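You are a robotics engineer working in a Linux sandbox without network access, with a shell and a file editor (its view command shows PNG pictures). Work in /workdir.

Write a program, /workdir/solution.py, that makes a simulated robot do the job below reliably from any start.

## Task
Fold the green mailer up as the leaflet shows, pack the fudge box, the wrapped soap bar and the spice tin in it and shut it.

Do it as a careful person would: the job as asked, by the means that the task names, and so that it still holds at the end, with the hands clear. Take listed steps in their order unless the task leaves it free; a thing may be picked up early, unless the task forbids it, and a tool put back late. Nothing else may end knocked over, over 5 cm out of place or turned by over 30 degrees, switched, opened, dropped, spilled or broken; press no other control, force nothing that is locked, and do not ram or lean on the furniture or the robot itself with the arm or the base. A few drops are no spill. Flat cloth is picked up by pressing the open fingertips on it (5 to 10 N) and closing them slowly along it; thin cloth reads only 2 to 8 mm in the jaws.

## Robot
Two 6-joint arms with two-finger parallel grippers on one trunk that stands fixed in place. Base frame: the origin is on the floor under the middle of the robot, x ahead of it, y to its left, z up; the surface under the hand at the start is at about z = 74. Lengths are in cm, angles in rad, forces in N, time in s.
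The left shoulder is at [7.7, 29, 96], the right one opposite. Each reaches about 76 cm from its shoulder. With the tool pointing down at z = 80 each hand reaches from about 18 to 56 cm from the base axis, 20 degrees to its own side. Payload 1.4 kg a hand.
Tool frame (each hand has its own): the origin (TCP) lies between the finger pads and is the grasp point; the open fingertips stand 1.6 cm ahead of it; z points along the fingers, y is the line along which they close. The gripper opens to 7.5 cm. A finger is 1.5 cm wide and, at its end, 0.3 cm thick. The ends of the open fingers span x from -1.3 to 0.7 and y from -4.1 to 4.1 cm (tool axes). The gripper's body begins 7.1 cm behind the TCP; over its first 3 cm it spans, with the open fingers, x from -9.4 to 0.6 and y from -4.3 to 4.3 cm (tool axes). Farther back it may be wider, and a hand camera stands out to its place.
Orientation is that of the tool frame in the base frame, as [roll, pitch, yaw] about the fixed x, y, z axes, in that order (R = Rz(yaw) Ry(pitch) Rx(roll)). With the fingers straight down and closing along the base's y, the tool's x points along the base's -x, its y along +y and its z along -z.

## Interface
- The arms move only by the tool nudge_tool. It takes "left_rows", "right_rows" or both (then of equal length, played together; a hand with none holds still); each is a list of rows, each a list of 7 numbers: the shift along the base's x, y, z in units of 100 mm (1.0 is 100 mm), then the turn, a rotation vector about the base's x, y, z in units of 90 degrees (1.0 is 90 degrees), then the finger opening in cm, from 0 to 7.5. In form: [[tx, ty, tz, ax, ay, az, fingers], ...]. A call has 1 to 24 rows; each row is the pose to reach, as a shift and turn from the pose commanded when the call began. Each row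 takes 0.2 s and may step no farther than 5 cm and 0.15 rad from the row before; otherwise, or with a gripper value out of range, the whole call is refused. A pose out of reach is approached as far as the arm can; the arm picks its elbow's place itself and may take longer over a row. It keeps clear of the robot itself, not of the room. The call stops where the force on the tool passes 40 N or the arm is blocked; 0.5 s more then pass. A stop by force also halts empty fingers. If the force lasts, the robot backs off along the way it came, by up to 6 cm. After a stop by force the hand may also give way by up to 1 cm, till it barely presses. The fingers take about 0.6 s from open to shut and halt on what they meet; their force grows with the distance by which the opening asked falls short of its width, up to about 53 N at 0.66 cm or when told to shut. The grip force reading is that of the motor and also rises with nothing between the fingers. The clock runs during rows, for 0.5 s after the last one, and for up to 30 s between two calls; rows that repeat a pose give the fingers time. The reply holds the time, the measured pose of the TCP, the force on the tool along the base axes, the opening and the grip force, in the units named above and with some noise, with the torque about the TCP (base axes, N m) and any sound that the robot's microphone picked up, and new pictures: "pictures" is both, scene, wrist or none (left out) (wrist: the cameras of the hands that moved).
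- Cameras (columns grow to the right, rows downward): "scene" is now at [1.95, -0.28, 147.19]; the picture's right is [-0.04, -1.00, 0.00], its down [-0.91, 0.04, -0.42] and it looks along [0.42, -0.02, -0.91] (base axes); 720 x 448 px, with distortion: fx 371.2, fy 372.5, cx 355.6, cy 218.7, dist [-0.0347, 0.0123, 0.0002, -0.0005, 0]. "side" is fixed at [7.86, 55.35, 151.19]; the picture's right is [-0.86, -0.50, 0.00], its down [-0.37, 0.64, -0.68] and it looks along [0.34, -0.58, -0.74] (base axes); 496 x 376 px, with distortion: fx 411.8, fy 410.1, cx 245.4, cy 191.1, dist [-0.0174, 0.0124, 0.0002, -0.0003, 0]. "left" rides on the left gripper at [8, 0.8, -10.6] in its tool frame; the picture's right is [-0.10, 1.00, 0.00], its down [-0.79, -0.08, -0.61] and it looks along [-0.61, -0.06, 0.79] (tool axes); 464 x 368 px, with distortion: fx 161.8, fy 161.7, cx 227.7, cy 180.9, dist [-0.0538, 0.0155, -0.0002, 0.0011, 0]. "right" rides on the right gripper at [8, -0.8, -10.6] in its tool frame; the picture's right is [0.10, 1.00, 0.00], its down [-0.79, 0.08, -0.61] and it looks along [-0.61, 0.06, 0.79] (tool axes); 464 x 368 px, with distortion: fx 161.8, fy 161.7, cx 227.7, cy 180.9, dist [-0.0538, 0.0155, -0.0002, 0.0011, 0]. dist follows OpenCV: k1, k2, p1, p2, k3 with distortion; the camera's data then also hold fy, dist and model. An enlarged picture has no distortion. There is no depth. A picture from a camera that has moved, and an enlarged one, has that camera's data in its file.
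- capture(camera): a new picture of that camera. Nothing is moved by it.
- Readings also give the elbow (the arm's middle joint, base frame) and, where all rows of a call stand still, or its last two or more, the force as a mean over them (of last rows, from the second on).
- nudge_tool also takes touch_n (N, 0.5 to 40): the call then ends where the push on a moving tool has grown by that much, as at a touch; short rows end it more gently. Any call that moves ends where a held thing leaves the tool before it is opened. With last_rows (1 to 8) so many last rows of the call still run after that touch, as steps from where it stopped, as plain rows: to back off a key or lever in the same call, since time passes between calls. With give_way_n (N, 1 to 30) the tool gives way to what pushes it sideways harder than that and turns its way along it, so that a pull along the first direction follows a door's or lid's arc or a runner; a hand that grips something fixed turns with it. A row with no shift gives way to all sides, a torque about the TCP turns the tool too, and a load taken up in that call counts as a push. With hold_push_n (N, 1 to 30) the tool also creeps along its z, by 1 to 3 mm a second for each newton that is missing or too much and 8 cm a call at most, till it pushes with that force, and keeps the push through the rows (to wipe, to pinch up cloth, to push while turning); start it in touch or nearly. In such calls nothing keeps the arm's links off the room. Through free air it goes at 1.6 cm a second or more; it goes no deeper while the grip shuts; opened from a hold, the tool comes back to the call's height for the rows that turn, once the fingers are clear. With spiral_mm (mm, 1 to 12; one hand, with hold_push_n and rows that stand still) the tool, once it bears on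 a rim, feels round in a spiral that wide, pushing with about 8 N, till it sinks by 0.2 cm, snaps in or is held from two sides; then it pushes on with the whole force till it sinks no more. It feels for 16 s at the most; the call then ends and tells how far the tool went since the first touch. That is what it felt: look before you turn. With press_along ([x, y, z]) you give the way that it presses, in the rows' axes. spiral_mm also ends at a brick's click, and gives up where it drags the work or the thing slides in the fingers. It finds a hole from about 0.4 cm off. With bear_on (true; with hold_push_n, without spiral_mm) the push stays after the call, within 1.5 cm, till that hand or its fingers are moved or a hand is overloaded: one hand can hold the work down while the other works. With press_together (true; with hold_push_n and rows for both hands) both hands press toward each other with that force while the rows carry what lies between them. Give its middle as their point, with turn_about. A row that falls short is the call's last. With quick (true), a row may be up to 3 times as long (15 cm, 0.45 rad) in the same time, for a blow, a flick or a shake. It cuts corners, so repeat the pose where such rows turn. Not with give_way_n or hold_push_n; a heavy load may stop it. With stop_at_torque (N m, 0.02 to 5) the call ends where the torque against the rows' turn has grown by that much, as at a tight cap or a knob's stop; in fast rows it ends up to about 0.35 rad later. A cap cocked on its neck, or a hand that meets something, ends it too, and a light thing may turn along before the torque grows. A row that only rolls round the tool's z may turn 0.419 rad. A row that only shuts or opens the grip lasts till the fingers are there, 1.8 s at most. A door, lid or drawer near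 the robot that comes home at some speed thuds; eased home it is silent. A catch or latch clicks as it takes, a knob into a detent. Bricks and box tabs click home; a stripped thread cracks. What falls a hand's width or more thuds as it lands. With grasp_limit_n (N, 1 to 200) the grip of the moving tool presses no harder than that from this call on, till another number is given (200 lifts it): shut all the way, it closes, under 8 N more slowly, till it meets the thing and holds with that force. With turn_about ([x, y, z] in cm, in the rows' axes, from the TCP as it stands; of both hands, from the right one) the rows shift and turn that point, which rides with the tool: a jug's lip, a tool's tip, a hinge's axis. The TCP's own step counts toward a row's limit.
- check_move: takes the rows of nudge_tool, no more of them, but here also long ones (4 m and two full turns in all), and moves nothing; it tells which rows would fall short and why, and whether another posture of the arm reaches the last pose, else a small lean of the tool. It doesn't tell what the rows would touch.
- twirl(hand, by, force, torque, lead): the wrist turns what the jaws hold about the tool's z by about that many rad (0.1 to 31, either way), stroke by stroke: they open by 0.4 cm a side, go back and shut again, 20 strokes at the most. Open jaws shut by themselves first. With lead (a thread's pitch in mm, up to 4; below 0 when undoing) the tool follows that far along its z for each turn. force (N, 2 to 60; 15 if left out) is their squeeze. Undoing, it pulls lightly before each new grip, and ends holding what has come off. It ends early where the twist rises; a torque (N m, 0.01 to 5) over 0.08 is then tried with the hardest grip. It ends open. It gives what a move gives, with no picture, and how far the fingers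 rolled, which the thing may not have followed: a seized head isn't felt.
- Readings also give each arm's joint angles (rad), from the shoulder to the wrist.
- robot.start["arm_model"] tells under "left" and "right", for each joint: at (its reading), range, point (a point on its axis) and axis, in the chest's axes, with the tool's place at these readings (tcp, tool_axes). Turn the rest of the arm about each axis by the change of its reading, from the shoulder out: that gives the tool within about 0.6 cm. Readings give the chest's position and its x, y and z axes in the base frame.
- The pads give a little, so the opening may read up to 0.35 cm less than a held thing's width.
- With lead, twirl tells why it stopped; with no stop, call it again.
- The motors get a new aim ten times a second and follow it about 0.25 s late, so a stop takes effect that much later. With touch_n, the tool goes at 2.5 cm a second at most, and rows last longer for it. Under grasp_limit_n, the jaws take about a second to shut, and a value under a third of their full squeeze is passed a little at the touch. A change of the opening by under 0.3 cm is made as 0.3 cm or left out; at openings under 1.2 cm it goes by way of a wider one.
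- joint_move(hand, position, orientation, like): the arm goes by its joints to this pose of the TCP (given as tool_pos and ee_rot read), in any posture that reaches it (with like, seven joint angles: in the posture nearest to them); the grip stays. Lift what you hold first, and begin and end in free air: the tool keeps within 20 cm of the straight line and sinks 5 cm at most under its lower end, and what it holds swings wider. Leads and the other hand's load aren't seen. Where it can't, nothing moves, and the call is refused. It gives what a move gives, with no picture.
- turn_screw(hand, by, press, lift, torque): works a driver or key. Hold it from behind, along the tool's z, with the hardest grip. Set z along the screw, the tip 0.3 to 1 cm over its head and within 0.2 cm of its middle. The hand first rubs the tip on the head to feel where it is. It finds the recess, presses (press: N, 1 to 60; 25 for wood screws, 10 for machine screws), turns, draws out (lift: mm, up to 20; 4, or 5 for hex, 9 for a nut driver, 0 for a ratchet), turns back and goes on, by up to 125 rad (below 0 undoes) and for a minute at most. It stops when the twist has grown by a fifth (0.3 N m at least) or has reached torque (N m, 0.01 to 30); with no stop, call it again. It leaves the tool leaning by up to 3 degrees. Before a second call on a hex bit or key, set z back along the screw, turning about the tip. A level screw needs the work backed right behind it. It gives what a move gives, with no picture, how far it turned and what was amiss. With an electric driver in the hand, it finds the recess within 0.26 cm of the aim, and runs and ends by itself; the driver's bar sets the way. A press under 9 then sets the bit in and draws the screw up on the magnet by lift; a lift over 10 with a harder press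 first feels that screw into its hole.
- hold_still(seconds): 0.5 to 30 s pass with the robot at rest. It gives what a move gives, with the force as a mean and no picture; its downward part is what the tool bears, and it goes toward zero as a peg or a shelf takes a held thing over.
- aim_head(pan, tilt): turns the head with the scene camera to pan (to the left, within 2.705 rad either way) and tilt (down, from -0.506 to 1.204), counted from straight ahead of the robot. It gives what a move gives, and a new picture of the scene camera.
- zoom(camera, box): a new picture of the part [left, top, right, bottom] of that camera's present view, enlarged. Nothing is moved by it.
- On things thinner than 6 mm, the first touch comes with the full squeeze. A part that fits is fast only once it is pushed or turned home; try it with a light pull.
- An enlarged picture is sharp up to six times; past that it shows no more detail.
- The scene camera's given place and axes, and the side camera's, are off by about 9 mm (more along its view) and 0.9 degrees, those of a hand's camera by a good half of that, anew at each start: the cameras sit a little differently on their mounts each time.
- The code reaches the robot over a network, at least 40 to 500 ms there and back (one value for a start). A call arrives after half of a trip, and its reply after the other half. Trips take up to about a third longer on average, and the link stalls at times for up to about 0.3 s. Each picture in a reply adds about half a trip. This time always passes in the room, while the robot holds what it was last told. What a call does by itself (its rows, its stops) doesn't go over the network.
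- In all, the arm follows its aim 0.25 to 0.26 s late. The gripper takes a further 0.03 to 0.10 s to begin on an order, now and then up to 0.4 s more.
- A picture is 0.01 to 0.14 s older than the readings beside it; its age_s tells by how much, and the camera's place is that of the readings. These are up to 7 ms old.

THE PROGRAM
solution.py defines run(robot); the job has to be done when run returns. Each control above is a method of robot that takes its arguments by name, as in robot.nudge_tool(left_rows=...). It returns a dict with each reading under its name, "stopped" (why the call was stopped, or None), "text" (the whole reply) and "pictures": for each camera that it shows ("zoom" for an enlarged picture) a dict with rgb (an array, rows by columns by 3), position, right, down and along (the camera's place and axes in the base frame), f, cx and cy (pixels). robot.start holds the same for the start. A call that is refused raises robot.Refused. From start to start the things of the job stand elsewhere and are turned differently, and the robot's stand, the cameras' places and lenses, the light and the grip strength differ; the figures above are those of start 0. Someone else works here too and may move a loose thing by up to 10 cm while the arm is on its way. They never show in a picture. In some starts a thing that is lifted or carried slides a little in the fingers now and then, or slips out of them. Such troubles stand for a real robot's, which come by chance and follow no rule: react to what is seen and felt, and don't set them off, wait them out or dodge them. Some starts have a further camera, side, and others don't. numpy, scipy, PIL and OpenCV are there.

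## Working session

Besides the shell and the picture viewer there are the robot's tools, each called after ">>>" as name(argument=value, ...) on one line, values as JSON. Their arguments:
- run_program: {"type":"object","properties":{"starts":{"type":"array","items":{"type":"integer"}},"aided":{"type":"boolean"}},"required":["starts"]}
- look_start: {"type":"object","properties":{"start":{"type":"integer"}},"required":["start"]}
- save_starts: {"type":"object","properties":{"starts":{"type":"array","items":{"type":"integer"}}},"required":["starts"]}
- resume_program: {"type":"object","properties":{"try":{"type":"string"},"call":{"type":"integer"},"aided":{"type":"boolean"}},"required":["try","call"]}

Start 0 reads:
t: 0.0
left_tool_pos: [30.68, 13.01, 95.22]
left_ee_rot: [-3.129, -0.005, 3.135]
left_wrist_force: [-0.2, -0.2, 0.6]
left_moment: [0.01, -0.01, -0.01]
left_grip_width: 7.5
left_gripper_force: 0.1
left_joint angles: [0.524, 0.251, 0.0, 1.653, 1.236, 1.559, 0.517]
left_elbow: [13.39, 25.71, 121.59]
right_tool_pos: [30.63, -12.54, 99.77]
right_ee_rot: [3.129, -0.005, -3.128]
right_wrist_force: [-0.4, -0.1, 0.0]
right_moment: [-0.02, -0.03, -0.01]
right_grip_width: 7.5
right_gripper_force: 0.1
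right_joint angles: [0.536, 0.258, 0.0, 1.463, 1.419, 1.559, 0.522]
right_elbow: [13.5, -25.5, 121.49]
chest position: [0.0, 0.02, 96.0]
chest axes: [[1.0, 0.0, 0.0], [0.0, 1.0, 0.0], [0.0, 0.0, 1.0]]
head pan, tilt: [-0.042, 1.141]
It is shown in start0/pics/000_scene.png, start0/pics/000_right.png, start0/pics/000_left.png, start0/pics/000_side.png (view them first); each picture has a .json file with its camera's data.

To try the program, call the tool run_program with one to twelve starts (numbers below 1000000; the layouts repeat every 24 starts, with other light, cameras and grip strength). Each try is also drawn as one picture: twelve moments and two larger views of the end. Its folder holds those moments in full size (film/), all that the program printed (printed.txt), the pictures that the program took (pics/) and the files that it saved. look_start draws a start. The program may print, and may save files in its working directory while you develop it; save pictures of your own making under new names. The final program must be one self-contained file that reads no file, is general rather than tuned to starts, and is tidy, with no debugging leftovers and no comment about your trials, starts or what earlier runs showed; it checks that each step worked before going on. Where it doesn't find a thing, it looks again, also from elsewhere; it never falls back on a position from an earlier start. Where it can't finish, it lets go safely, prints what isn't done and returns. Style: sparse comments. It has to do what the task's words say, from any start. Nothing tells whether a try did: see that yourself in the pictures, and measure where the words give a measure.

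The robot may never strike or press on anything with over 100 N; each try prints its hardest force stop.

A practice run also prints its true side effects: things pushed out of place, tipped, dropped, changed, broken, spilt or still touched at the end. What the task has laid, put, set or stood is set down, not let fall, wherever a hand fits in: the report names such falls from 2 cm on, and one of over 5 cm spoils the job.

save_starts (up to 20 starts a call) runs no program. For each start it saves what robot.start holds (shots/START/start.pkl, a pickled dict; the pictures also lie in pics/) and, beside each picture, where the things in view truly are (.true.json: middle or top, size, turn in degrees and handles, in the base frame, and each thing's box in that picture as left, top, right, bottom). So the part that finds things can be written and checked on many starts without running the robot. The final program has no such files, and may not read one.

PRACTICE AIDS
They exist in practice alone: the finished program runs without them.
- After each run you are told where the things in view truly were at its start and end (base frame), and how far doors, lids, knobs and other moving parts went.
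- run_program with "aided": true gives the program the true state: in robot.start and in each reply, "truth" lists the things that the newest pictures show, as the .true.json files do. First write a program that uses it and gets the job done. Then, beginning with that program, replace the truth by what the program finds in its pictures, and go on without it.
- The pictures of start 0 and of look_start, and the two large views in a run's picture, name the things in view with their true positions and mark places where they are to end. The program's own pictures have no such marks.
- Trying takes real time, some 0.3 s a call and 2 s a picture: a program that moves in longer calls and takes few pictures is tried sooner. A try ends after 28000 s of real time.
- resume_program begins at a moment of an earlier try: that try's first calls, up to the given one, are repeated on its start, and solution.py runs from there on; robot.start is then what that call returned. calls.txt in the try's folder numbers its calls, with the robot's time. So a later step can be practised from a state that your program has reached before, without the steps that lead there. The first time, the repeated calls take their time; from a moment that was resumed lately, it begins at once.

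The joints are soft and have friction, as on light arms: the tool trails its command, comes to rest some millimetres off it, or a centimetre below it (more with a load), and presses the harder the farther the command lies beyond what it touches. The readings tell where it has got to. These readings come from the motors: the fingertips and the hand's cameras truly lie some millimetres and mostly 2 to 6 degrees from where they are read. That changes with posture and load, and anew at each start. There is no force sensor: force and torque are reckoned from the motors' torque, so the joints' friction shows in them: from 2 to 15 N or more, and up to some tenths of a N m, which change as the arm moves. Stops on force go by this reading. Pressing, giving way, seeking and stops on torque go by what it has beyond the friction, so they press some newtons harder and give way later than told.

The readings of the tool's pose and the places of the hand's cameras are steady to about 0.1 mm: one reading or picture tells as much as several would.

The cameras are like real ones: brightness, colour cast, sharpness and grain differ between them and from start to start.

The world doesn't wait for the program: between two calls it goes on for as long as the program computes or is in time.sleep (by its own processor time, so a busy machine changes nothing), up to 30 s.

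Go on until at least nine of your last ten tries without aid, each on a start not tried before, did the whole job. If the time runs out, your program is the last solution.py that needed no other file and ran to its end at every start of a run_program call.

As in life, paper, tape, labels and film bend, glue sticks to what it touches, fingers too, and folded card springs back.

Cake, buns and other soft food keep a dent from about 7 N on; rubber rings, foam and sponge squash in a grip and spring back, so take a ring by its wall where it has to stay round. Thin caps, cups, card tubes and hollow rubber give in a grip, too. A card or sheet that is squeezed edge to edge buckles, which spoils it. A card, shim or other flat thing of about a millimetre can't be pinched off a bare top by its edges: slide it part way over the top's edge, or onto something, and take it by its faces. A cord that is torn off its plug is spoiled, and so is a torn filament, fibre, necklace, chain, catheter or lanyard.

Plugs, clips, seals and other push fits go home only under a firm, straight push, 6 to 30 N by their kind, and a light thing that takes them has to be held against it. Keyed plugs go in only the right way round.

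```bash
cd /workdir; ls -laR . | head -50; nproc; free -g; python3 -c "import cv2, scipy, numpy; print(cv2.__version__, scipy.__version__, numpy.__version__)"
```

```text
.:
total 16
drwxr-xr-x  4 agent agent 4096 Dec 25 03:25 .
drwxr-xr-x 22 root  root  4096 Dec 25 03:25 ..
drwxr-xr-x  2 agent agent 4096 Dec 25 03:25 pics
drwxr-xr-x  3 agent agent 4096 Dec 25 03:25 start0

./pics:
total 8
drwxr-xr-x 2 agent agent 4096 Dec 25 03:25 .
drwxr-xr-x 4 agent agent 4096 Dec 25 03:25 ..

./start0:
total 12
drwxr-xr-x 3 agent agent 4096 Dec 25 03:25 .
drwxr-xr-x 4 agent agent 4096 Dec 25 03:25 ..
drwxr-xr-x 2 agent agent 4096 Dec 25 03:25 pics

./start0/pics:
total 1220
drwxr-xr-x 2 agent agent   4096 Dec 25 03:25 .
drwxr-xr-x 3 agent agent   4096 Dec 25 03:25 ..
-rw-r--r-- 1 agent agent    275 Jan  1  1970 000_left.json
-rw-r--r-- 1 agent agent 225157 Jan  1  1970 000_left.png
-rw-r--r-- 1 agent agent    275 Jan  1  1970 000_right.json
-rw-r--r-- 1 agent agent 231895 Jan  1  1970 000_right.png
-rw-r--r-- 1 agent agent    275 Jan  1  1970 000_scene.json
-rw-r--r-- 1 agent agent 486178 Jan  1  1970 000_scene.png
-rw-r--r-- 1 agent agent    275 Jan  1  1970 000_side.json
-rw-r--r-- 1 agent agent 276147 Jan  1  1970 000_side.png
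2
               total        used        free      shared  buff/cache   available
Mem:               3           0           3           0           0           3
Swap:              0           0           0
4.12.0 1.16.1 2.3.5
```

View /workdir/start0/pics/000_scene.png

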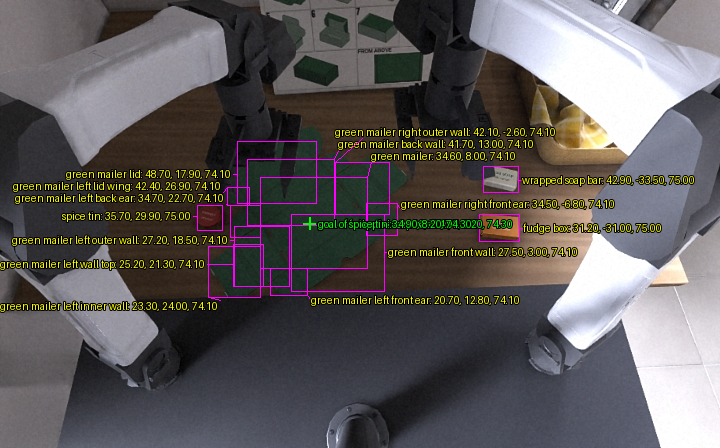

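View /workdir/start0/pics/000_side.png

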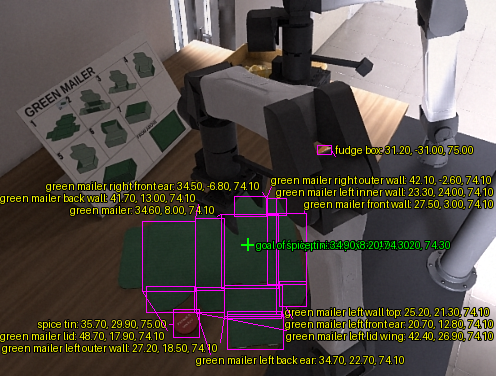

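View /workdir/start0/pics/000_left.png

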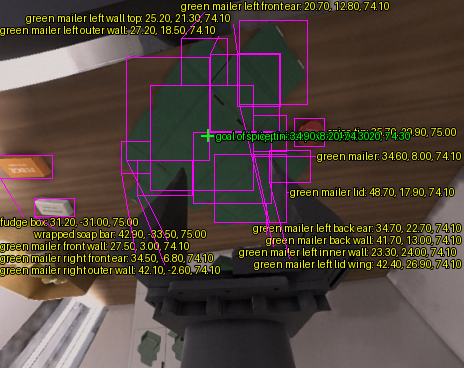

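View /workdir/start0/pics/000_right.png

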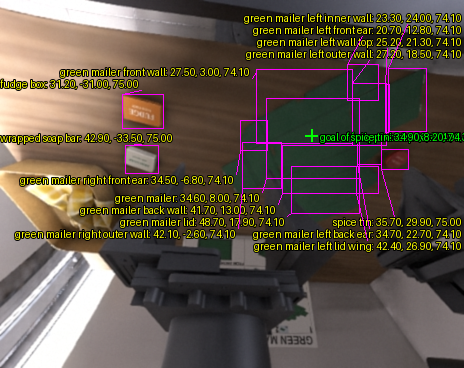

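>>> save_starts(starts=[0,1,2,3,4,5,6,7,8,9,10,11,12,13,14,15,16,17,18,19])

```text
shots/0: start.pkl, pics/000_scene.true.json, pics/000_right.true.json, pics/000_left.true.json, pics/000_side.true.json
shots/1: start.pkl, pics/000_scene.true.json, pics/000_right.true.json, pics/000_left.true.json, pics/000_side.true.json
shots/2: start.pkl, pics/000_scene.true.json, pics/000_right.true.json, pics/000_left.true.json, pics/000_side.true.json
shots/3: start.pkl, pics/000_scene.true.json, pics/000_right.true.json, pics/000_left.true.json, pics/000_side.true.json
shots/4: start.pkl, pics/000_scene.true.json, pics/000_right.true.json, pics/000_left.true.json, pics/000_side.true.json
shots/5: start.pkl, pics/000_scene.true.json, pics/000_right.true.json, pics/000_left.true.json, pics/000_side.true.json
shots/6: start.pkl, pics/000_scene.true.json, pics/000_right.true.json, pics/000_left.true.json, pics/000_side.true.json
shots/7: start.pkl, pics/000_scene.true.json, pics/000_right.true.json, pics/000_left.true.json, pics/000_side.true.json
shots/8: start.pkl, pics/000_scene.true.json, pics/000_right.true.json, pics/000_left.true.json, pics/000_side.true.json
shots/9: start.pkl, pics/000_scene.true.json, pics/000_right.true.json, pics/000_left.true.json, pics/000_side.true.json
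shots/10: start.pkl, pics/000_scene.true.json, pics/000_right.true.json, pics/000_left.true.json, pics/000_side.true.json
shots/11: start.pkl, pics/000_scene.true.json, pics/000_right.true.json, pics/000_left.true.json, pics/000_side.true.json
shots/12: start.pkl, pics/000_scene.true.json, pics/000_right.true.json, pics/000_left.true.json, pics/000_side.true.json
shots/13: start.pkl, pics/000_scene.true.json, pics/000_right.true.json, pics/000_left.true.json, pics/000_side.true.json
shots/14: start.pkl, pics/000_scene.true.json, pics/000_right.true.json, pics/000_left.true.json, pics/000_side.true.json
shots/15: start.pkl, pics/000_scene.true.json, pics/000_right.true.json, pics/000_left.true.json, pics/000_side.true.json
shots/16: start.pkl, pics/000_scene.true.json, pics/000_right.true.json, pics/000_left.true.json, pics/000_side.true.json
shots/17: start.pkl, pics/000_scene.true.json, pics/000_right.true.json, pics/000_left.true.json, pics/000_side.true.json
shots/18: start.pkl, pics/000_scene.true.json, pics/000_right.true.json, pics/000_left.true.json, pics/000_side.true.json
shots/19: start.pkl, pics/000_scene.true.json, pics/000_right.true.json, pics/000_left.true.json, pics/000_side.true.json
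```

>>> save_starts(starts=[20,21,22,23])

```text
shots/20: start.pkl, pics/000_scene.true.json, pics/000_right.true.json, pics/000_left.true.json, pics/000_side.true.json
shots/21: start.pkl, pics/000_scene.true.json, pics/000_right.true.json, pics/000_left.true.json, pics/000_side.true.json
shots/22: start.pkl, pics/000_scene.true.json, pics/000_right.true.json, pics/000_left.true.json, pics/000_side.true.json
shots/23: start.pkl, pics/000_scene.true.json, pics/000_right.true.json, pics/000_left.true.json, pics/000_side.true.json
```

```bash
cd /workdir; ls shots/0 shots/0/pics; cat shots/0/pics/000_scene.true.json; echo; cat shots/0/pics/000_scene.json; python3 -c "
import pickle
s=pickle.load(open('shots/0/start.pkl','rb'))
for k,v in s.items():
    if k=='pictures':
        for c,p in v.items(): print(c,{a:(b if a!='rgb' else b.shape) for a,b in p.items()})
    else: print(k,':',v)
"
```

```text
shots/0:
pics
start.pkl

shots/0/pics:
000_left.json
000_left.png
000_left.true.json
000_right.json
000_right.png
000_right.true.json
000_scene.json
000_scene.png
000_scene.true.json
000_side.json
000_side.png
000_side.true.json
{"time_s": 0.0, "things": [{"name": "green mailer", "centre": [34.6, 8.0, 74.1], "size": [19.6, 11.3, 0.3], "yaw": -55.0, "tilt": 0, "foot_top_z": [74.0, 74.3], "box": [260, 177, 367, 268]}, {"name": "fudge box", "centre": [31.2, -31.0, 75.0], "size": [7.5, 4.5, 2.0], "yaw": -99.0, "tilt": 0, "foot_top_z": [74.0, 76.0], "box": [479, 214, 519, 241]}, {"name": "green mailer inside", "top": [34.9, 8.2, 74.3], "size": [15.2, 8.6], "yaw": -55.0}, {"name": "wrapped soap bar", "centre": [42.9, -33.5, 75.0], "size": [7.0, 4.5, 2.0], "yaw": -107.0, "tilt": 0, "foot_top_z": [74.0, 76.0], "box": [483, 166, 518, 192]}, {"name": "spice tin", "centre": [35.7,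 29.9, 75.0], "size": [5.0, 5.0, 2.0], "yaw": -105.0, "tilt": 0, "foot_top_z": [74.0, 76.0], "box": [197, 205, 222, 230]}, {"name": "green mailer left outer wall", "centre": [27.2, 18.5, 74.1], "moves": "turns", "axis": [0.82, 0.58, 0.0], "pivot": [28.9, 16.0, 74.1], "now": -0.0, "shut_open": [90.0, 0.0], "box": [234, 226, 289, 286]}, {"name": "green mailer left wall top", "centre": [25.2, 21.3, 74.1], "moves": "turns", "axis": [0.82, 0.58, 0.0], "pivot": [25.4, 21.0, 74.1], "now": 0.0, "shut_open": [90.0, 0.0], "box": [233, 244, 263, 286]}, {"name": "green mailer left back ear", "centre": [34.7, 22.7, 74.1], "handles": [[33.2, 24.1, 74.1]], "moves": "turns", "axis": [0.82, 0.58, 0.0], "pivot": [36.3, 20.8, 74.1], "now": 0.0, "shut_open": [90.0, 0.0], "box": [230, 205, 260, 237]}, {"name": "green mailer left front ear", "centre": [20.7, 12.8, 74.1], "handles": [[19.9, 14.6, 74.1]], "moves": "turns", "axis": [0.82, 0.58, 0.0], "pivot": [22.0, 10.7, 74.1], "now": -0.0, "shut_open": [90.0, 0.0], "box": [270, 268, 307, 295]}, {"name": "green mailer back wall", "centre": [41.7, 13.0, 74.1], "moves": "turns", "axis": [0.58, -0.82, 0.0], "pivot": [39.2, 11.2, 74.1], "now": -0.0, "shut_open": [90.0, 0.0], "box": [247, 159, 334, 225]}, {"name": "green mailer front wall", "centre": [27.5, 3.0, 74.1], "moves": "turns", "axis": [-0.58, 0.82, 0.0], "pivot": [30.0, 4.7, 74.1], "now": 0.0, "shut_open": [90.0, 0.0], "box": [291, 214, 384, 291]}, {"name": "green mailer left inner wall", "centre": [23.3, 24.0, 74.1], "handles": [[22.0, 25.8, 74.1]], "moves": "turns", "axis": [0.82, 0.58, 0.0], "pivot": [25.0, 21.5, 74.1], "now": 0.0, "shut_open": [90.0, 0.0], "box": [208, 246, 260, 297]}, {"name": "green mailer right front ear", "centre": [34.5, -6.8, 74.1], "handles": [[36.0, -8.1, 74.1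]], "moves": "turns", "axis": [-0.82, -0.58, 0.0], "pivot": [32.9, -4.9, 74.1], "now": -0.0, "shut_open": [90.0, 0.0], "box": [366, 203, 397, 235]}, {"name": "green mailer left lid wing", "centre": [42.4, 26.9, 74.1], "handles": [[42.1, 29.3, 74.1]], "moves": "turns", "axis": [0.82, 0.58, 0.0], "pivot": [43.5, 24.9, 74.1], "now": 0.0, "shut_open": [90.0, 0.0], "box": [227, 187, 249, 205]}, {"name": "green mailer lid", "centre": [48.7, 17.9, 74.1], "moves": "turns", "axis": [0.58, -0.82, 0.0], "pivot": [44.2, 14.7, 74.1], "now": -0.0, "shut_open": [90.0, 0.0], "box": [237, 141, 316, 203]}, {"name": "green mailer right outer wall", "centre": [42.1, -2.6, 74.1], "moves": "turns", "axis": [-0.82, -0.58, 0.0], "pivot": [40.3, -0.1, 74.1], "now": -0.0, "shut_open": [90.0, 0.0], "box": [335, 162, 389, 214]}]}
{"position": [1.95, -0.28, 147.19], "right": [-0.0425, -0.9991, 0.0], "down": [-0.9085, 0.0386, -0.4162], "along": [0.4158, -0.0177, -0.9093], "f": 371.2, "cx": 355.6, "cy": 218.7, "fy": 372.5, "dist": [-0.0347, 0.0123, 0.0002, -0.0005, 0], "model": "radial", "age_s": 0.031}stopped : None
text : t: 0.0
left_tool_pos: [30.68, 13.01, 95.22]
left_ee_rot: [-3.129, -0.005, 3.135]
left_wrist_force: [-0.2, -0.2, 0.6]
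left_moment: [0.01, -0.01, -0.01]
left_grip_width: 7.5
left_gripper_force: 0.1
left_joint angles: [0.524, 0.251, 0.0, 1.653, 1.236, 1.559, 0.517]
left_elbow: [13.39, 25.71, 121.59]
right_tool_pos: [30.63, -12.54, 99.77]
right_ee_rot: [3.129, -0.005, -3.128]
right_wrist_force: [-0.4, -0.1, 0.0]
right_moment: [-0.02, -0.03, -0.01]
right_grip_width: 7.5
right_gripper_force: 0.1
right_joint angles: [0.536, 0.258, 0.0, 1.463, 1.419, 1.559, 0.522]
right_elbow: [13.5, -25.5, 121.49]
chest position: [0.0, 0.02, 96.0]
chest axes: [[1.0, 0.0, 0.0], [0.0, 1.0, 0.0], [0.0, 0.0, 1.0]]
head pan, tilt: [-0.042, 1.141]
t : 0.0
left_tool_pos : [30.68, 13.01, 95.22]
left_ee_rot : [-3.129, -0.005, 3.135]
left_wrist_force : [-0.2, -0.2, 0.6]
left_moment : [0.01, -0.01, -0.01]
left_grip_width : 7.5
left_gripper_force : 0.1
left_joint angles : [0.524, 0.251, 0.0, 1.653, 1.236, 1.559, 0.517]
left_elbow : [13.39, 25.71, 121.59]
right_tool_pos : [30.63, -12.54, 99.77]
right_ee_rot : [3.129, -0.005, -3.128]
right_wrist_force : [-0.4, -0.1, 0.0]
right_moment : [-0.02, -0.03, -0.01]
right_grip_width : 7.5
right_gripper_force : 0.1
right_joint angles : [0.536, 0.258, 0.0, 1.463, 1.419, 1.559, 0.522]
right_elbow : [13.5, -25.5, 121.49]
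chest position : [0.0, 0.02, 96.0]
chest axes : [[1.0, 0.0, 0.0], [0.0, 1.0, 0.0], [0.0, 0.0, 1.0]]
head pan, tilt : [-0.042, 1.141]
scene {'position': array([  1.95,  -0.28, 147.19]), 'right': array([-0.0425, -0.9991,  0.    ]), 'down': array([-0.9085,  0.0386, -0.4162]), 'along': array([ 0.4158, -0.0177, -0.9093]), 'f': 371.2, 'cx': 355.6, 'cy': 218.7, 'fy': 372.5, 'dist': array([-0.0347,  0.0123,  0.0002, -0.0005,  0.    ]), 'model': 'radial', 'age_s': 0.031, 'rgb': (448, 720, 3)}
right {'position': array([ 22.64, -13.51, 110.41]), 'right': array([-0.1116,  0.9937,  0.0109]), 'down': array([0.7884, 0.0818, 0.6096]), 'along': array([ 0.605 ,  0.0766, -0.7926]), 'f': 161.8, 'cx': 227.7, 'cy': 180.9, 'fy': 161.7, 'dist': array([-0.0538,  0.0155, -0.0002,  0.0011,  0.    ]), 'model': 'radial', 'age_s': 0.042, 'rgb': (368, 464, 3)}
left {'position': array([ 22.84,  14.02, 105.87]), 'right': array([ 0.1037,  0.9945, -0.0128]), 'down': array([ 0.789 , -0.0745,  0.6099]), 'along': array([ 0.6055, -0.0734, -0.7924]), 'f': 161.8, 'cx': 227.7, 'cy': 180.9, 'fy': 161.7, 'dist': array([-0.0538,  0.0155, -0.0002,  0.0011,  0.    ]), 'model': 'radial', 'age_s': 0.05, 'rgb': (368, 464, 3)}
side {'position': array([  7.86,  55.35, 151.19]), 'right': array([-0.8646, -0.5025,  0.    ]), 'down': array([-0.3701,  0.6368, -0.6764]), 'along': array([ 0.3399, -0.5848, -0.7366]), 'f': 411.8, 'cx': 245.4, 'cy': 191.1, 'fy': 410.1, 'dist': array([-0.0174,  0.0124,  0.0002, -0.0003,  0.    ]), 'model': 'radial', 'age_s': 0.024, 'rgb': (376, 496, 3)}
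arm_model : {'left': {'at': [0.52342, 0.25098, 0.0, 1.653, 1.23604, 1.5584, 0.51697], 'range': [[-2.58309, 3.01942], [-1.53589, 2.05949], [0.0, 0.0], [0.03491, 3.05433], [-1.53589, 1.53589], [0.03491, 3.10669], [-2.05949, 2.05949]], 'point': [[6.0, 30.0, -4.09], [7.73, 29.0, 0.0], [7.73, 29.0, 0.0], [13.41, 25.72, 25.57], [35.16, 13.17, 23.23], [38.6, 11.19, 15.83], [35.16, 13.12, 12.3]], 'axis': [[0.0, 0.0, -1.0], [0.4998, 0.8661, 0.0], [0.0, 0.0, 0.0], [0.4998, 0.8661, 0.0], [0.4998, 0.8661, 0.0], [0.8661, -0.4998, 0.0014], [0.005, 0.0114, 0.9999]], 'slides': [False, False, False, False, False, False, False], 'tcp': [30.69, 13.0, -0.78], 'tool_axes': [[-1.0, 0.0064, 0.0049], [0.0064, 0.9999, -0.0115], [-0.005, -0.0114, -0.9999]]}, 'right': {'at': [0.53617, 0.25813, 0.0, 1.46293, 1.4186, 1.55806, 0.52185], 'range': [[-2.58309, 3.01942], [-1.53589, 2.05949], [0.0, 0.0], [0.03491, 3.05433], [-1.53589, 1.53589], [0.03491, 3.10669], [-2.05949, 2.05949]], 'point': [[6.0, -30.0, -4.09], [7.72, -28.98, 0.0], [7.72, -28.98, 0.0], [13.51, -25.53, 25.52], [35.11, -12.7, 27.79], [38.52, -10.68, 20.39], [35.1, -12.65, 16.86]], 'axis': [[0.0, 0.0, 1.0], [-0.5109, 0.8597, 0.0], [0.0, 0.0, 0.0], [-0.5109, 0.8597, 0.0], [-0.5109, 0.8597, 0.0], [-0.8597, -0.5109, -0.0017], [-0.005, 0.0118, -0.9999]], 'slides': [False, False, False, False, False, False, False], 'tcp': [30.64, -12.56, 3.78], 'tool_axes': [[-0.9999, -0.0144, 0.0049], [-0.0144, 0.9998, 0.0119], [-0.005, 0.0118, -0.9999]]}}
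```

View /workdir/shots/0/pics/000_side.png

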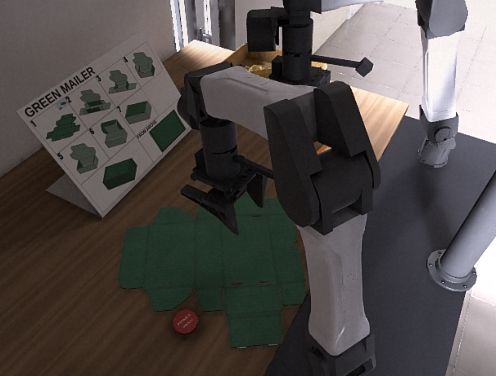

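```bash
cd /workdir; cat > solution.py <<'EOF'
import numpy as np, json
from PIL import Image
def run(robot):
    print(json.dumps(robot.start.get("truth"), default=str))
    n=8
    L=[[-0.5*(i+1)/n, 2.5*(i+1)/n, 1.0*(i+1)/n,0,0,0,7.5] for i in range(n)]
    R=[[-0.5*(i+1)/n, -2.5*(i+1)/n, 0.6*(i+1)/n,0,0,0,7.5] for i in range(n)]
    r=robot.nudge_tool(left_rows=L,right_rows=R,pictures="both")
    print(r["text"])
    print(json.dumps(r.get("truth"), default=str))
    r=robot.zoom(camera="scene",box=[190,110,450,310])
    print(r["text"])
    r=robot.aim_head(pan=0,tilt=0.8)
    r=robot.zoom(camera="scene",box=[260,100,470,240])
    r=robot.zoom(camera="scene",box=[260,100,370,170])
    r=robot.zoom(camera="scene",box=[360,100,470,170])
    r=robot.zoom(camera="scene",box=[260,160,370,230])
    r=robot.zoom(camera="scene",box=[360,160,470,230])
    r=robot.zoom(camera="side",box=[10,30,200,220])
    r=robot.zoom(camera="side",box=[100,170,360,360])
EOF
```

```text
(no output)
```

>>> run_program(starts=[0], aided=true)

```text
start 0: the program ran to its end; ended at 11 s after 10 calls; force stops 0; side effects: none; picture: runs/003_start0/film.png
truly, at the start (base frame, cm): green mailer middle [34.6, 8.0, 74.1], turned -55.0 degrees; fudge box middle [31.2, -31.0, 75.0], turned -99.0 degrees; green mailer inside top [34.9, 8.2, 74.3], turned -55.0 degrees; wrapped soap bar middle [42.9, -33.5, 75.0], turned -107.0 degrees; spice tin middle [35.7, 29.9, 75.0], turned -105.0 degrees; green mailer left outer wall middle [27.2, 18.5, 74.1], turned to -0.0 degrees (shut 90.0, open 0.0); green mailer left wall top middle [25.2, 21.3, 74.1], turned to 0.0 degrees (shut 90.0, open 0.0); green mailer left back ear middle [34.7, 22.7, 74.1], turned to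 0.0 degrees (shut 90.0, open 0.0); green mailer left front ear middle [20.7, 12.8, 74.1], turned to -0.0 degrees (shut 90.0, open 0.0); green mailer back wall middle [41.7, 13.0, 74.1], turned to -0.0 degrees (shut 90.0, open 0.0); green mailer front wall middle [27.5, 3.0, 74.1], turned to 0.0 degrees (shut 90.0, open 0.0); green mailer left inner wall middle [23.3, 24.0, 74.1], turned to 0.0 degrees (shut 90.0, open 0.0); green mailer right front ear middle [34.5, -6.8, 74.1], turned to -0.0 degrees (shut 90.0, open 0.0); green mailer left lid wing middle [42.4, 26.9, 74.1], turned to 0.0 degrees (shut 90.0, open 0.0); green mailer lid middle [48.7, 17.9, 74.1], turned to -0.0 degrees (shut 90.0, open 0.0); green mailer right outer wall middle [42.1, -2.6, 74.1], turned to -0.0 degrees (shut 90.0, open 0.0)
truly, at the end (base frame, cm): green mailer middle [34.6, 8.0, 74.1], turned -55.0 degrees; fudge box middle [31.2, -31.0, 75.0], turned -99.0 degrees; green mailer inside top [34.9, 8.2, 74.3], turned -55.0 degrees; wrapped soap bar middle [42.9, -33.5, 75.0], turned -107.0 degrees; spice tin middle [35.7, 29.9, 75.0], turned -105.0 degrees; green mailer left inner wall middle [23.3, 24.0, 74.1], turned to 0.0 degrees (shut 90.0, open 0.0); green mailer left wall top middle [25.2, 21.3, 74.1], turned to 0.0 degrees (shut 90.0, open 0.0); green mailer left back ear middle [34.7, 22.7, 74.1], turned to 0.0 degrees (shut 90.0, open 0.0); green mailer left outer wall middle [27.2, 18.5, 74.1], turned to -0.0 degrees (shut 90.0, open 0.0); green mailer left lid wing middle [42.4, 26.9, 74.1], turned to 0.0 degrees (shut 90.0, open 0.0); green mailer left front ear middle [20.7, 12.8, 74.1], turned to -0.0 degrees (shut 90.0, open 0.0); green mailer back wall middle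 [41.7, 13.0, 74.1], turned to -0.0 degrees (shut 90.0, open 0.0); green mailer right front ear middle [34.5, -6.8, 74.1], turned to -0.0 degrees (shut 90.0, open 0.0); green mailer lid middle [48.7, 17.9, 74.1], turned to -0.0 degrees (shut 90.0, open 0.0); green mailer right inner wall middle [45.9, -8.1, 74.1], turned to 0.0 degrees (shut 90.0, open 0.0); green mailer front wall middle [27.5, 3.0, 74.1], turned to 0.0 degrees (shut 90.0, open 0.0)
truly, parts that move: green mailer left outer wall turns from 90 (shut) to 0 (open) degrees: -0 at the start, -0 to -0 on the way, -0 at the end; green mailer left wall top turns from 90 (shut) to 0 (open) degrees: 0 at the start, 0 to 0 on the way, 0 at the end; green mailer left back ear turns from 90 (shut) to 0 (open) degrees: 0 at the start, 0 to 0 on the way, 0 at the end; green mailer left front ear turns from 90 (shut) to 0 (open) degrees: -0 at the start, -0 to -0 on the way, -0 at the end; green mailer back wall turns from 90 (shut) to 0 (open) degrees: -0 at the start, -0 to -0 on the way, -0 at the end; green mailer front wall turns from 90 (shut) to 0 (open) degrees: 0 at the start, 0 to 0 on the way, 0 at the end; green mailer left inner wall turns from 90 (shut) to 0 (open) degrees: 0 at the start, 0 to 0 on the way, 0 at the end; green mailer right front ear turns from 90 (shut) to 0 (open) degrees: -0 at the start, -0 to -0 on the way, -0 at the end
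p bar", "centre": [42.9, -33.5, 75.0], "size": [7.0, 4.5, 2.0], "yaw": -107.0, "tilt": 0, "foot_top_z": [74.0, 76.0]}, {"name": "spice tin", "centre": [35.7, 29.9, 75.0], "size": [5.0, 5.0, 2.0], "yaw": -105.0, "tilt": 0, "foot_top_z": [74.0, 76.0]}, {"name": "green mailer left inner wall", "centre": [23.3, 24.0, 74.1], "handles": [[22.0, 25.8, 74.1]], "moves": "turns", "axis": [0.82, 0.58, 0.0], "pivot": [25.0, 21.5, 74.1], "now": 0.0, "shut_open": [90.0, 0.0]}, {"name": "green mailer left wall top", "centre": [25.2, 21.3, 74.1], "moves": "turns", "axis": [0.82, 0.58, 0.0], "pivot": [25.4, 21.0, 74.1], "now": 0.0, "shut_open": [90.0, 0.0]}, {"name": "green mailer left back ear", "centre": [34.7, 22.7, 74.1], "handles": [[33.2, 24.1, 74.1]], "moves": "turns", "axis": [0.82, 0.58, 0.0], "pivot": [36.3, 20.8, 74.1], "now": 0.0, "shut_open": [90.0, 0.0]}, {"name": "green mailer left outer wall", "centre": [27.2, 18.5, 74.1], "moves": "turns", "axis": [0.82, 0.58, 0.0], "pivot": [28.9, 16.0, 74.1], "now": -0.0, "shut_open": [90.0, 0.0]}, {"name": "green mailer left lid wing", "centre": [42.4, 26.9, 74.1], "handles": [[42.1, 29.3, 74.1]], "moves": "turns", "axis": [0.82, 0.58, 0.0], "pivot": [43.5, 24.9, 74.1], "now": 0.0, "shut_open": [90.0, 0.0]}, {"name": "green mailer left front ear", "centre": [20.7, 12.8, 74.1], "handles": [[19.9, 14.6, 74.1]], "moves": "turns", "axis": [0.82, 0.58, 0.0], "pivot": [22.0, 10.7, 74.1], "now": -0.0, "shut_open": [90.0, 0.0]}, {"name": "green mailer back wall", "centre": [41.7, 13.0, 74.1], "moves": "turns", "axis": [0.58, -0.82, 0.0], "pivot": [39.2, 11.2, 74.1], "now": -0.0, "shut_open": [90.0, 0.0]}, {"name": "green mailer right front ear", "centre": [34.5, -6.8, 74.1], "handles": [[36.0, -8.1, 74.1]], "moves": "turns", "axis": [-0.82, -0.58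, 0.0], "pivot": [32.9, -4.9, 74.1], "now": -0.0, "shut_open": [90.0, 0.0]}, {"name": "green mailer lid", "centre": [48.7, 17.9, 74.1], "moves": "turns", "axis": [0.58, -0.82, 0.0], "pivot": [44.2, 14.7, 74.1], "now": -0.0, "shut_open": [90.0, 0.0]}, {"name": "green mailer right inner wall", "centre": [45.9, -8.1, 74.1], "handles": [[47.2, -9.9, 74.1]], "moves": "turns", "axis": [-0.82, -0.58, 0.0], "pivot": [44.2, -5.6, 74.1], "now": 0.0, "shut_open": [90.0, 0.0]}, {"name": "green mailer front wall", "centre": [27.5, 3.0, 74.1], "moves": "turns", "axis": [-0.58, 0.82, 0.0], "pivot": [30.0, 4.7, 74.1], "now": 0.0, "shut_open": [90.0, 0.0]}]
2.24 times; it has an f, cx and cy of its own
```

```bash
cd /workdir; ls -R runs/003_start0; cat runs/003_start0/calls.txt
```

```text
runs/003_start0:
calls.txt
film
film.png
pics
printed.txt
solution.py

runs/003_start0/film:
00_0s.png
01_0s.png
02_2s.png
03_2s.png
04_2s.png
05_5s.png
06_5s.png
07_11s.png
08_11s.png
09_11s.png
10_11s.png
11_11s.png

runs/003_start0/pics:
000_left.json
000_left.png
000_right.json
000_right.png
000_scene.json
000_scene.png
000_side.json
000_side.png
001_left.json
001_left.png
001_right.json
001_right.png
001_scene.json
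001_scene.png
002_zoom.json
002_zoom.png
003_scene.json
003_scene.png
004_zoom.json
004_zoom.png
005_zoom.json
005_zoom.png
006_zoom.json
006_zoom.png
007_zoom.json
007_zoom.png
008_zoom.json
008_zoom.png
009_zoom.json
009_zoom.png
010_zoom.json
010_zoom.png
1 2.0 s nudge_tool
2 3.3 s zoom
3 5.3 s aim_head
4 6.0 s zoom
5 7.0 s zoom
6 7.8 s zoom
7 8.6 s zoom
8 9.3 s zoom
9 10.2 s zoom
10 11.0 s zoom
```

View /workdir/runs/003_start0/film.png

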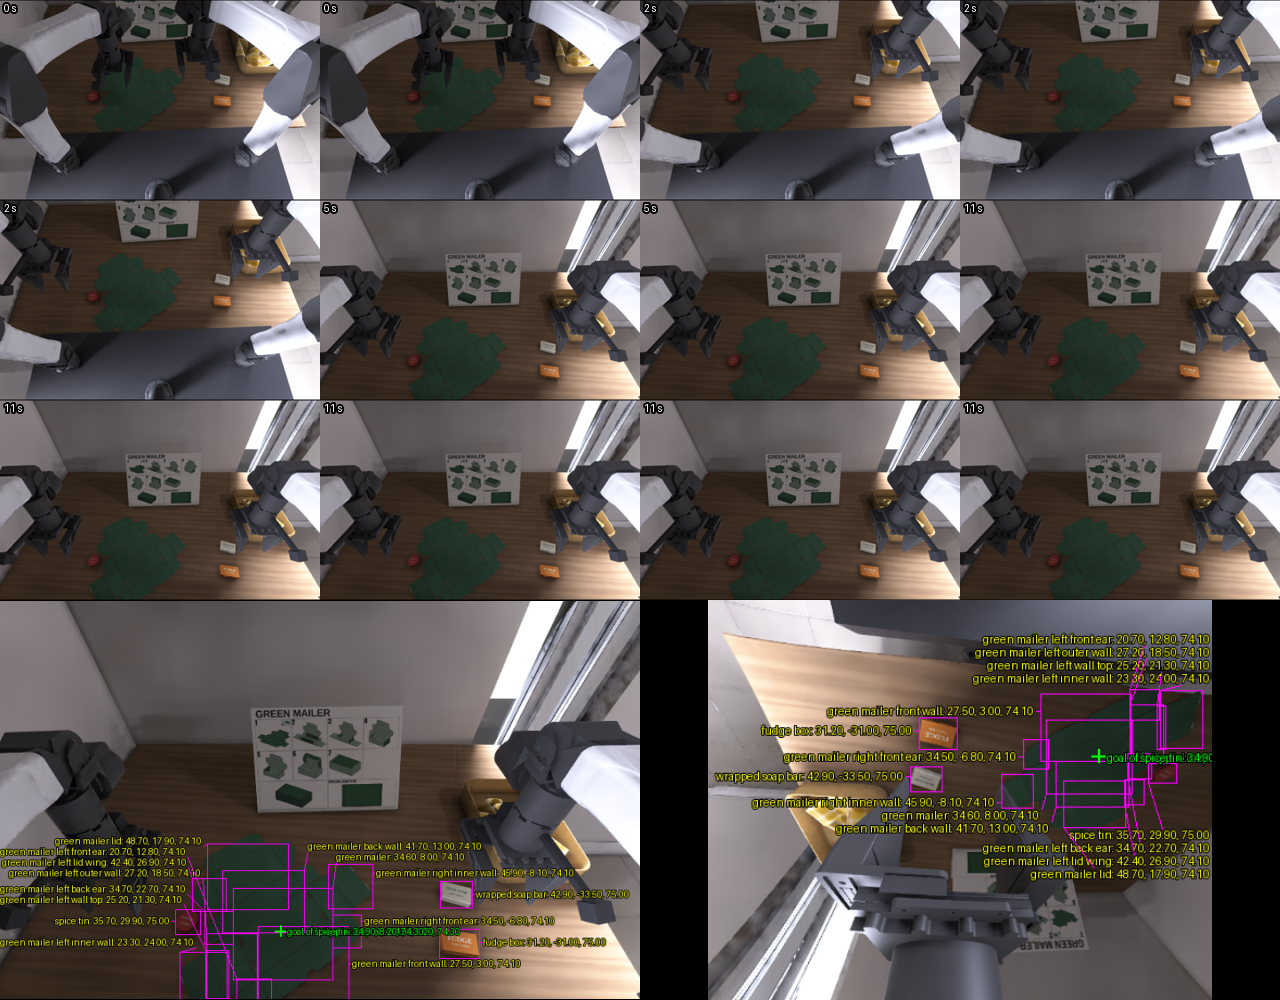

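View /workdir/runs/003_start0/pics/004_zoom.png

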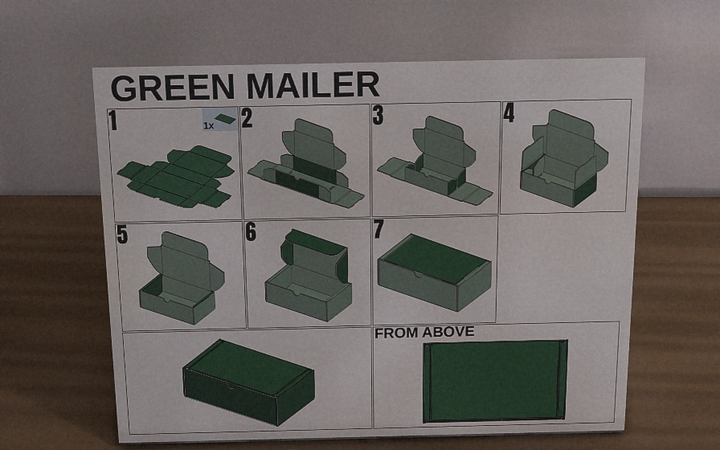

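View /workdir/runs/003_start0/pics/002_zoom.png

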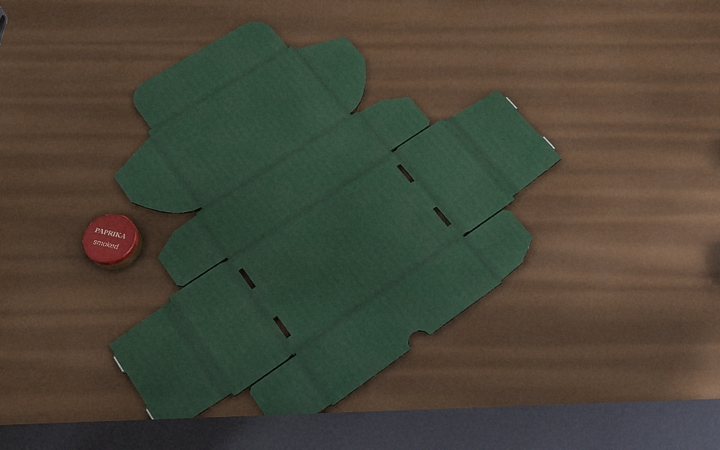

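View /workdir/runs/003_start0/pics/010_zoom.png

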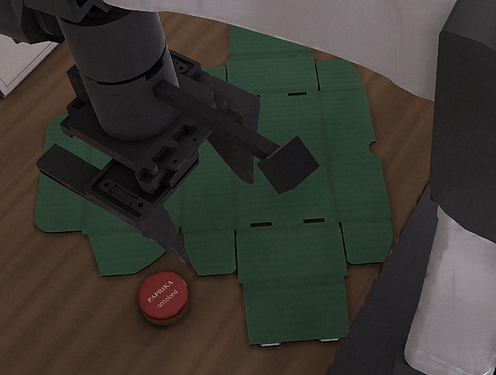

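```bash
cd /workdir; python3 -c "
from PIL import Image
ims=[Image.open(f'runs/003_start0/pics/00{i}_zoom.png') for i in (5,6,7,8)]
w,h=ims[0].size
o=Image.new('RGB',(2*w,2*h))
for i,m in enumerate(ims): o.paste(m,((i%2)*w,(i//2)*h))
o=o.point(lambda v:min(255,int(v*1.7)))
o.save('pics/leaf.png')
ims=[Image.open(f'shots/{i}/pics/000_scene.png').crop((120,0,600,330)).resize((360,248)) for i in range(24)]
o=Image.new('RGB',(4*360,6*248))
for i,m in enumerate(ims): o.paste(m,((i%4)*360,(i//4)*248))
o.save('pics/all.png')
"
python3 - <<'EOF'
import json,glob,pickle
for i in range(24):
    T={}
    for f in glob.glob(f'/workdir/shots/{i}/pics/*.true.json'):
        for t in json.load(open(f))['things']: T[t['name']]=t
    s=f'{i}: '
    for n,t in T.items():
        if 'moves' in t or 'inside' in n: continue
        s+=f"{n[:12]} {t['centre'][:3]} {t['size']} {t['yaw']} | "
    print(s)
EOF
```

```text
0: green mailer [34.6, 8.0, 74.1] [19.6, 11.3, 0.3] -55.0 | fudge box [31.2, -31.0, 75.0] [7.5, 4.5, 2.0] -99.0 | wrapped soap [42.9, -33.5, 75.0] [7.0, 4.5, 2.0] -107.0 | spice tin [35.7, 29.9, 75.0] [5.0, 5.0, 2.0] -105.0 | 
1: green mailer [29.1, 11.4, 74.1] [19.6, 11.3, 0.3] -101.0 | fudge box [27.1, -30.4, 75.0] [7.5, 4.5, 2.0] -68.0 | wrapped soap [39.3, -24.2, 75.0] [7.0, 4.5, 2.0] -113.0 | spice tin [33.0, 37.0, 75.0] [5.0, 5.0, 2.0] -90.0 | 
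2: green mailer [38.6, 1.6, 74.1] [19.6, 11.3, 0.3] -86.0 | fudge box [34.6, -25.5, 75.0] [7.5, 4.5, 2.0] -60.0 | wrapped soap [48.0, -25.0, 75.0] [7.0, 4.5, 2.0] -90.0 | spice tin [44.6, 35.1, 75.0] [5.0, 5.0, 2.0] -100.0 | 
3: green mailer [43.2, 7.7, 74.1] [19.6, 11.3, 0.3] -143.0 | fudge box [34.5, -30.1, 75.0] [7.5, 4.5, 2.0] -93.0 | wrapped soap [48.0, -29.6, 75.0] [7.0, 4.5, 2.0] -69.0 | spice tin [43.6, 34.1, 75.0] [5.0, 5.0, 2.0] -87.0 | 
4: green mailer [38.9, 12.4, 74.1] [19.6, 11.3, 0.3] -144.0 | fudge box [33.1, -26.4, 75.0] [7.5, 4.5, 2.0] -95.0 | wrapped soap [44.7, -24.8, 75.0] [7.0, 4.5, 2.0] -65.0 | spice tin [40.7, 34.1, 75.0] [5.0, 5.0, 2.0] -75.0 | 
5: green mailer [46.4, -3.9, 74.1] [19.6, 11.3, 0.3] -71.0 | fudge box [41.4, -41.9, 75.0] [7.5, 4.5, 2.0] -70.0 | wrapped soap [53.1, -41.6, 75.0] [7.0, 4.5, 2.0] -89.0 | spice tin [50.2, 20.1, 75.0] [5.0, 5.0, 2.0] -77.0 | 
6: green mailer [27.9, -6.5, 74.1] [19.6, 11.3, 0.3] -70.0 | fudge box [28.9, -39.7, 75.0] [7.5, 4.5, 2.0] -67.0 | wrapped soap [40.1, -34.1, 75.0] [7.0, 4.5, 2.0] -69.0 | spice tin [32.5, 27.0, 75.0] [5.0, 5.0, 2.0] -100.0 | 
7: green mailer [36.7, -3.3, 74.1] [19.6, 11.3, 0.3] -53.0 | fudge box [35.0, -34.4, 75.0] [7.5, 4.5, 2.0] -104.0 | wrapped soap [49.4, -33.0, 75.0] [7.0, 4.5, 2.0] -94.0 | spice tin [44.8, 30.7, 75.0] [5.0, 5.0, 2.0] -104.0 | 
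8: green mailer [45.7, 4.0, 74.1] [19.6, 11.3, 0.3] -74.0 | fudge box [42.5, -40.5, 75.0] [7.5, 4.5, 2.0] -93.0 | wrapped soap [51.9, -34.2, 75.0] [7.0, 4.5, 2.0] -93.0 | spice tin [51.0, 26.5, 75.0] [5.0, 5.0, 2.0] -72.0 | 
9: green mailer [45.4, 0.7, 74.1] [19.6, 11.3, 0.3] -94.0 | fudge box [42.2, -37.2, 75.0] [7.5, 4.5, 2.0] -56.0 | wrapped soap [55.5, -39.1, 75.0] [7.0, 4.5, 2.0] -107.0 | spice tin [45.6, 28.2, 75.0] [5.0, 5.0, 2.0] -89.0 | 
10: green mailer [35.8, 1.8, 74.1] [19.6, 11.3, 0.3] -62.0 | fudge box [32.9, -40.1, 75.0] [7.5, 4.5, 2.0] -110.0 | wrapped soap [44.3, -35.9, 75.0] [7.0, 4.5, 2.0] -74.0 | spice tin [38.5, 26.8, 75.0] [5.0, 5.0, 2.0] -77.0 | 
11: green mailer [44.1, 4.7, 74.1] [19.6, 11.3, 0.3] -90.0 | fudge box [36.9, -32.8, 75.0] [7.5, 4.5, 2.0] -104.0 | wrapped soap [47.3, -29.3, 75.0] [7.0, 4.5, 2.0] -76.0 | spice tin [42.5, 31.9, 75.0] [5.0, 5.0, 2.0] -94.0 | 
12: green mailer [45.7, 5.0, 74.1] [19.6, 11.3, 0.3] -121.0 | fudge box [42.2, -35.3, 75.0] [7.5, 4.5, 2.0] -61.0 | wrapped soap [52.0, -30.9, 75.0] [7.0, 4.5, 2.0] -90.0 | spice tin [47.5, 29.2, 75.0] [5.0, 5.0, 2.0] -87.0 | 
13: green mailer [32.8, -8.1, 74.1] [19.6, 11.3, 0.3] -122.0 | fudge box [32.2, -38.2, 75.0] [7.5, 4.5, 2.0] -89.0 | wrapped soap [42.1, -38.5, 75.0] [7.0, 4.5, 2.0] -102.0 | spice tin [40.3, 24.0, 75.0] [5.0, 5.0, 2.0] -83.0 | 
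14: green mailer [30.2, -6.8, 74.1] [19.6, 11.3, 0.3] -120.0 | fudge box [23.5, -33.7, 75.0] [7.5, 4.5, 2.0] -92.0 | wrapped soap [36.7, -33.8, 75.0] [7.0, 4.5, 2.0] -62.0 | spice tin [33.6, 32.4, 75.0] [5.0, 5.0, 2.0] -53.0 | 
15: green mailer [47.5, -6.1, 74.1] [19.6, 11.3, 0.3] -122.0 | fudge box [38.4, -37.1, 75.0] [7.5, 4.5, 2.0] -124.0 | wrapped soap [54.5, -35.0, 75.0] [7.0, 4.5, 2.0] -76.0 | spice tin [50.7, 26.0, 75.0] [5.0, 5.0, 2.0] -77.0 | 
16: green mailer [45.7, 3.8, 74.1] [19.6, 11.3, 0.3] -107.0 | fudge box [41.2, -24.7, 75.0] [7.5, 4.5, 2.0] -110.0 | wrapped soap [55.7, -21.7, 75.0] [7.0, 4.5, 2.0] -106.0 | spice tin [50.0, 40.9, 75.0] [5.0, 5.0, 2.0] -101.0 | 
17: green mailer [28.9, -4.9, 74.1] [19.6, 11.3, 0.3] -82.0 | fudge box [28.1, -41.3, 75.0] [7.5, 4.5, 2.0] -92.0 | wrapped soap [37.6, -44.5, 75.0] [7.0, 4.5, 2.0] -115.0 | spice tin [32.3, 22.3, 75.0] [5.0, 5.0, 2.0] -107.0 | 
18: green mailer [39.8, -7.0, 74.1] [19.6, 11.3, 0.3] -65.0 | fudge box [34.7, -40.3, 75.0] [7.5, 4.5, 2.0] -102.0 | wrapped soap [46.1, -44.0, 75.0] [7.0, 4.5, 2.0] -94.0 | spice tin [44.9, 22.7, 75.0] [5.0, 5.0, 2.0] -115.0 | 
19: green mailer [33.0, -4.0, 74.1] [19.6, 11.3, 0.3] -139.0 | fudge box [23.1, -40.1, 75.0] [7.5, 4.5, 2.0] -81.0 | wrapped soap [40.0, -38.9, 75.0] [7.0, 4.5, 2.0] -72.0 | spice tin [32.2, 24.7, 75.0] [5.0, 5.0, 2.0] -75.0 | 
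20: green mailer [41.6, -7.9, 74.1] [19.6, 11.3, 0.3] -55.0 | fudge box [37.5, -38.6, 75.0] [7.5, 4.5, 2.0] -89.0 | wrapped soap [46.9, -34.8, 75.0] [7.0, 4.5, 2.0] -103.0 | spice tin [43.0, 24.4, 75.0] [5.0, 5.0, 2.0] -99.0 | 
21: green mailer [41.3, -2.1, 74.1] [19.6, 11.3, 0.3] -58.0 | fudge box [38.5, -40.0, 75.0] [7.5, 4.5, 2.0] -105.0 | wrapped soap [48.7, -35.6, 75.0] [7.0, 4.5, 2.0] -95.0 | spice tin [44.3, 28.2, 75.0] [5.0, 5.0, 2.0] -93.0 | 
22: green mailer [45.5, -0.6, 74.1] [19.6, 11.3, 0.3] -94.0 | fudge box [41.4, -35.7, 75.0] [7.5, 4.5, 2.0] -117.0 | wrapped soap [52.8, -29.4, 75.0] [7.0, 4.5, 2.0] -74.0 | spice tin [50.9, 30.4, 75.0] [5.0, 5.0, 2.0] -77.0 | 
23: green mailer [34.1, -9.7, 74.1] [19.6, 11.3, 0.3] -107.0 | fudge box [31.2, -40.6, 75.0] [7.5, 4.5, 2.0] -68.0 | wrapped soap [43.0, -43.3, 75.0] [7.0, 4.5, 2.0] -102.0 | spice tin [36.6, 20.2, 75.0] [5.0, 5.0, 2.0] -127.0 | 
```

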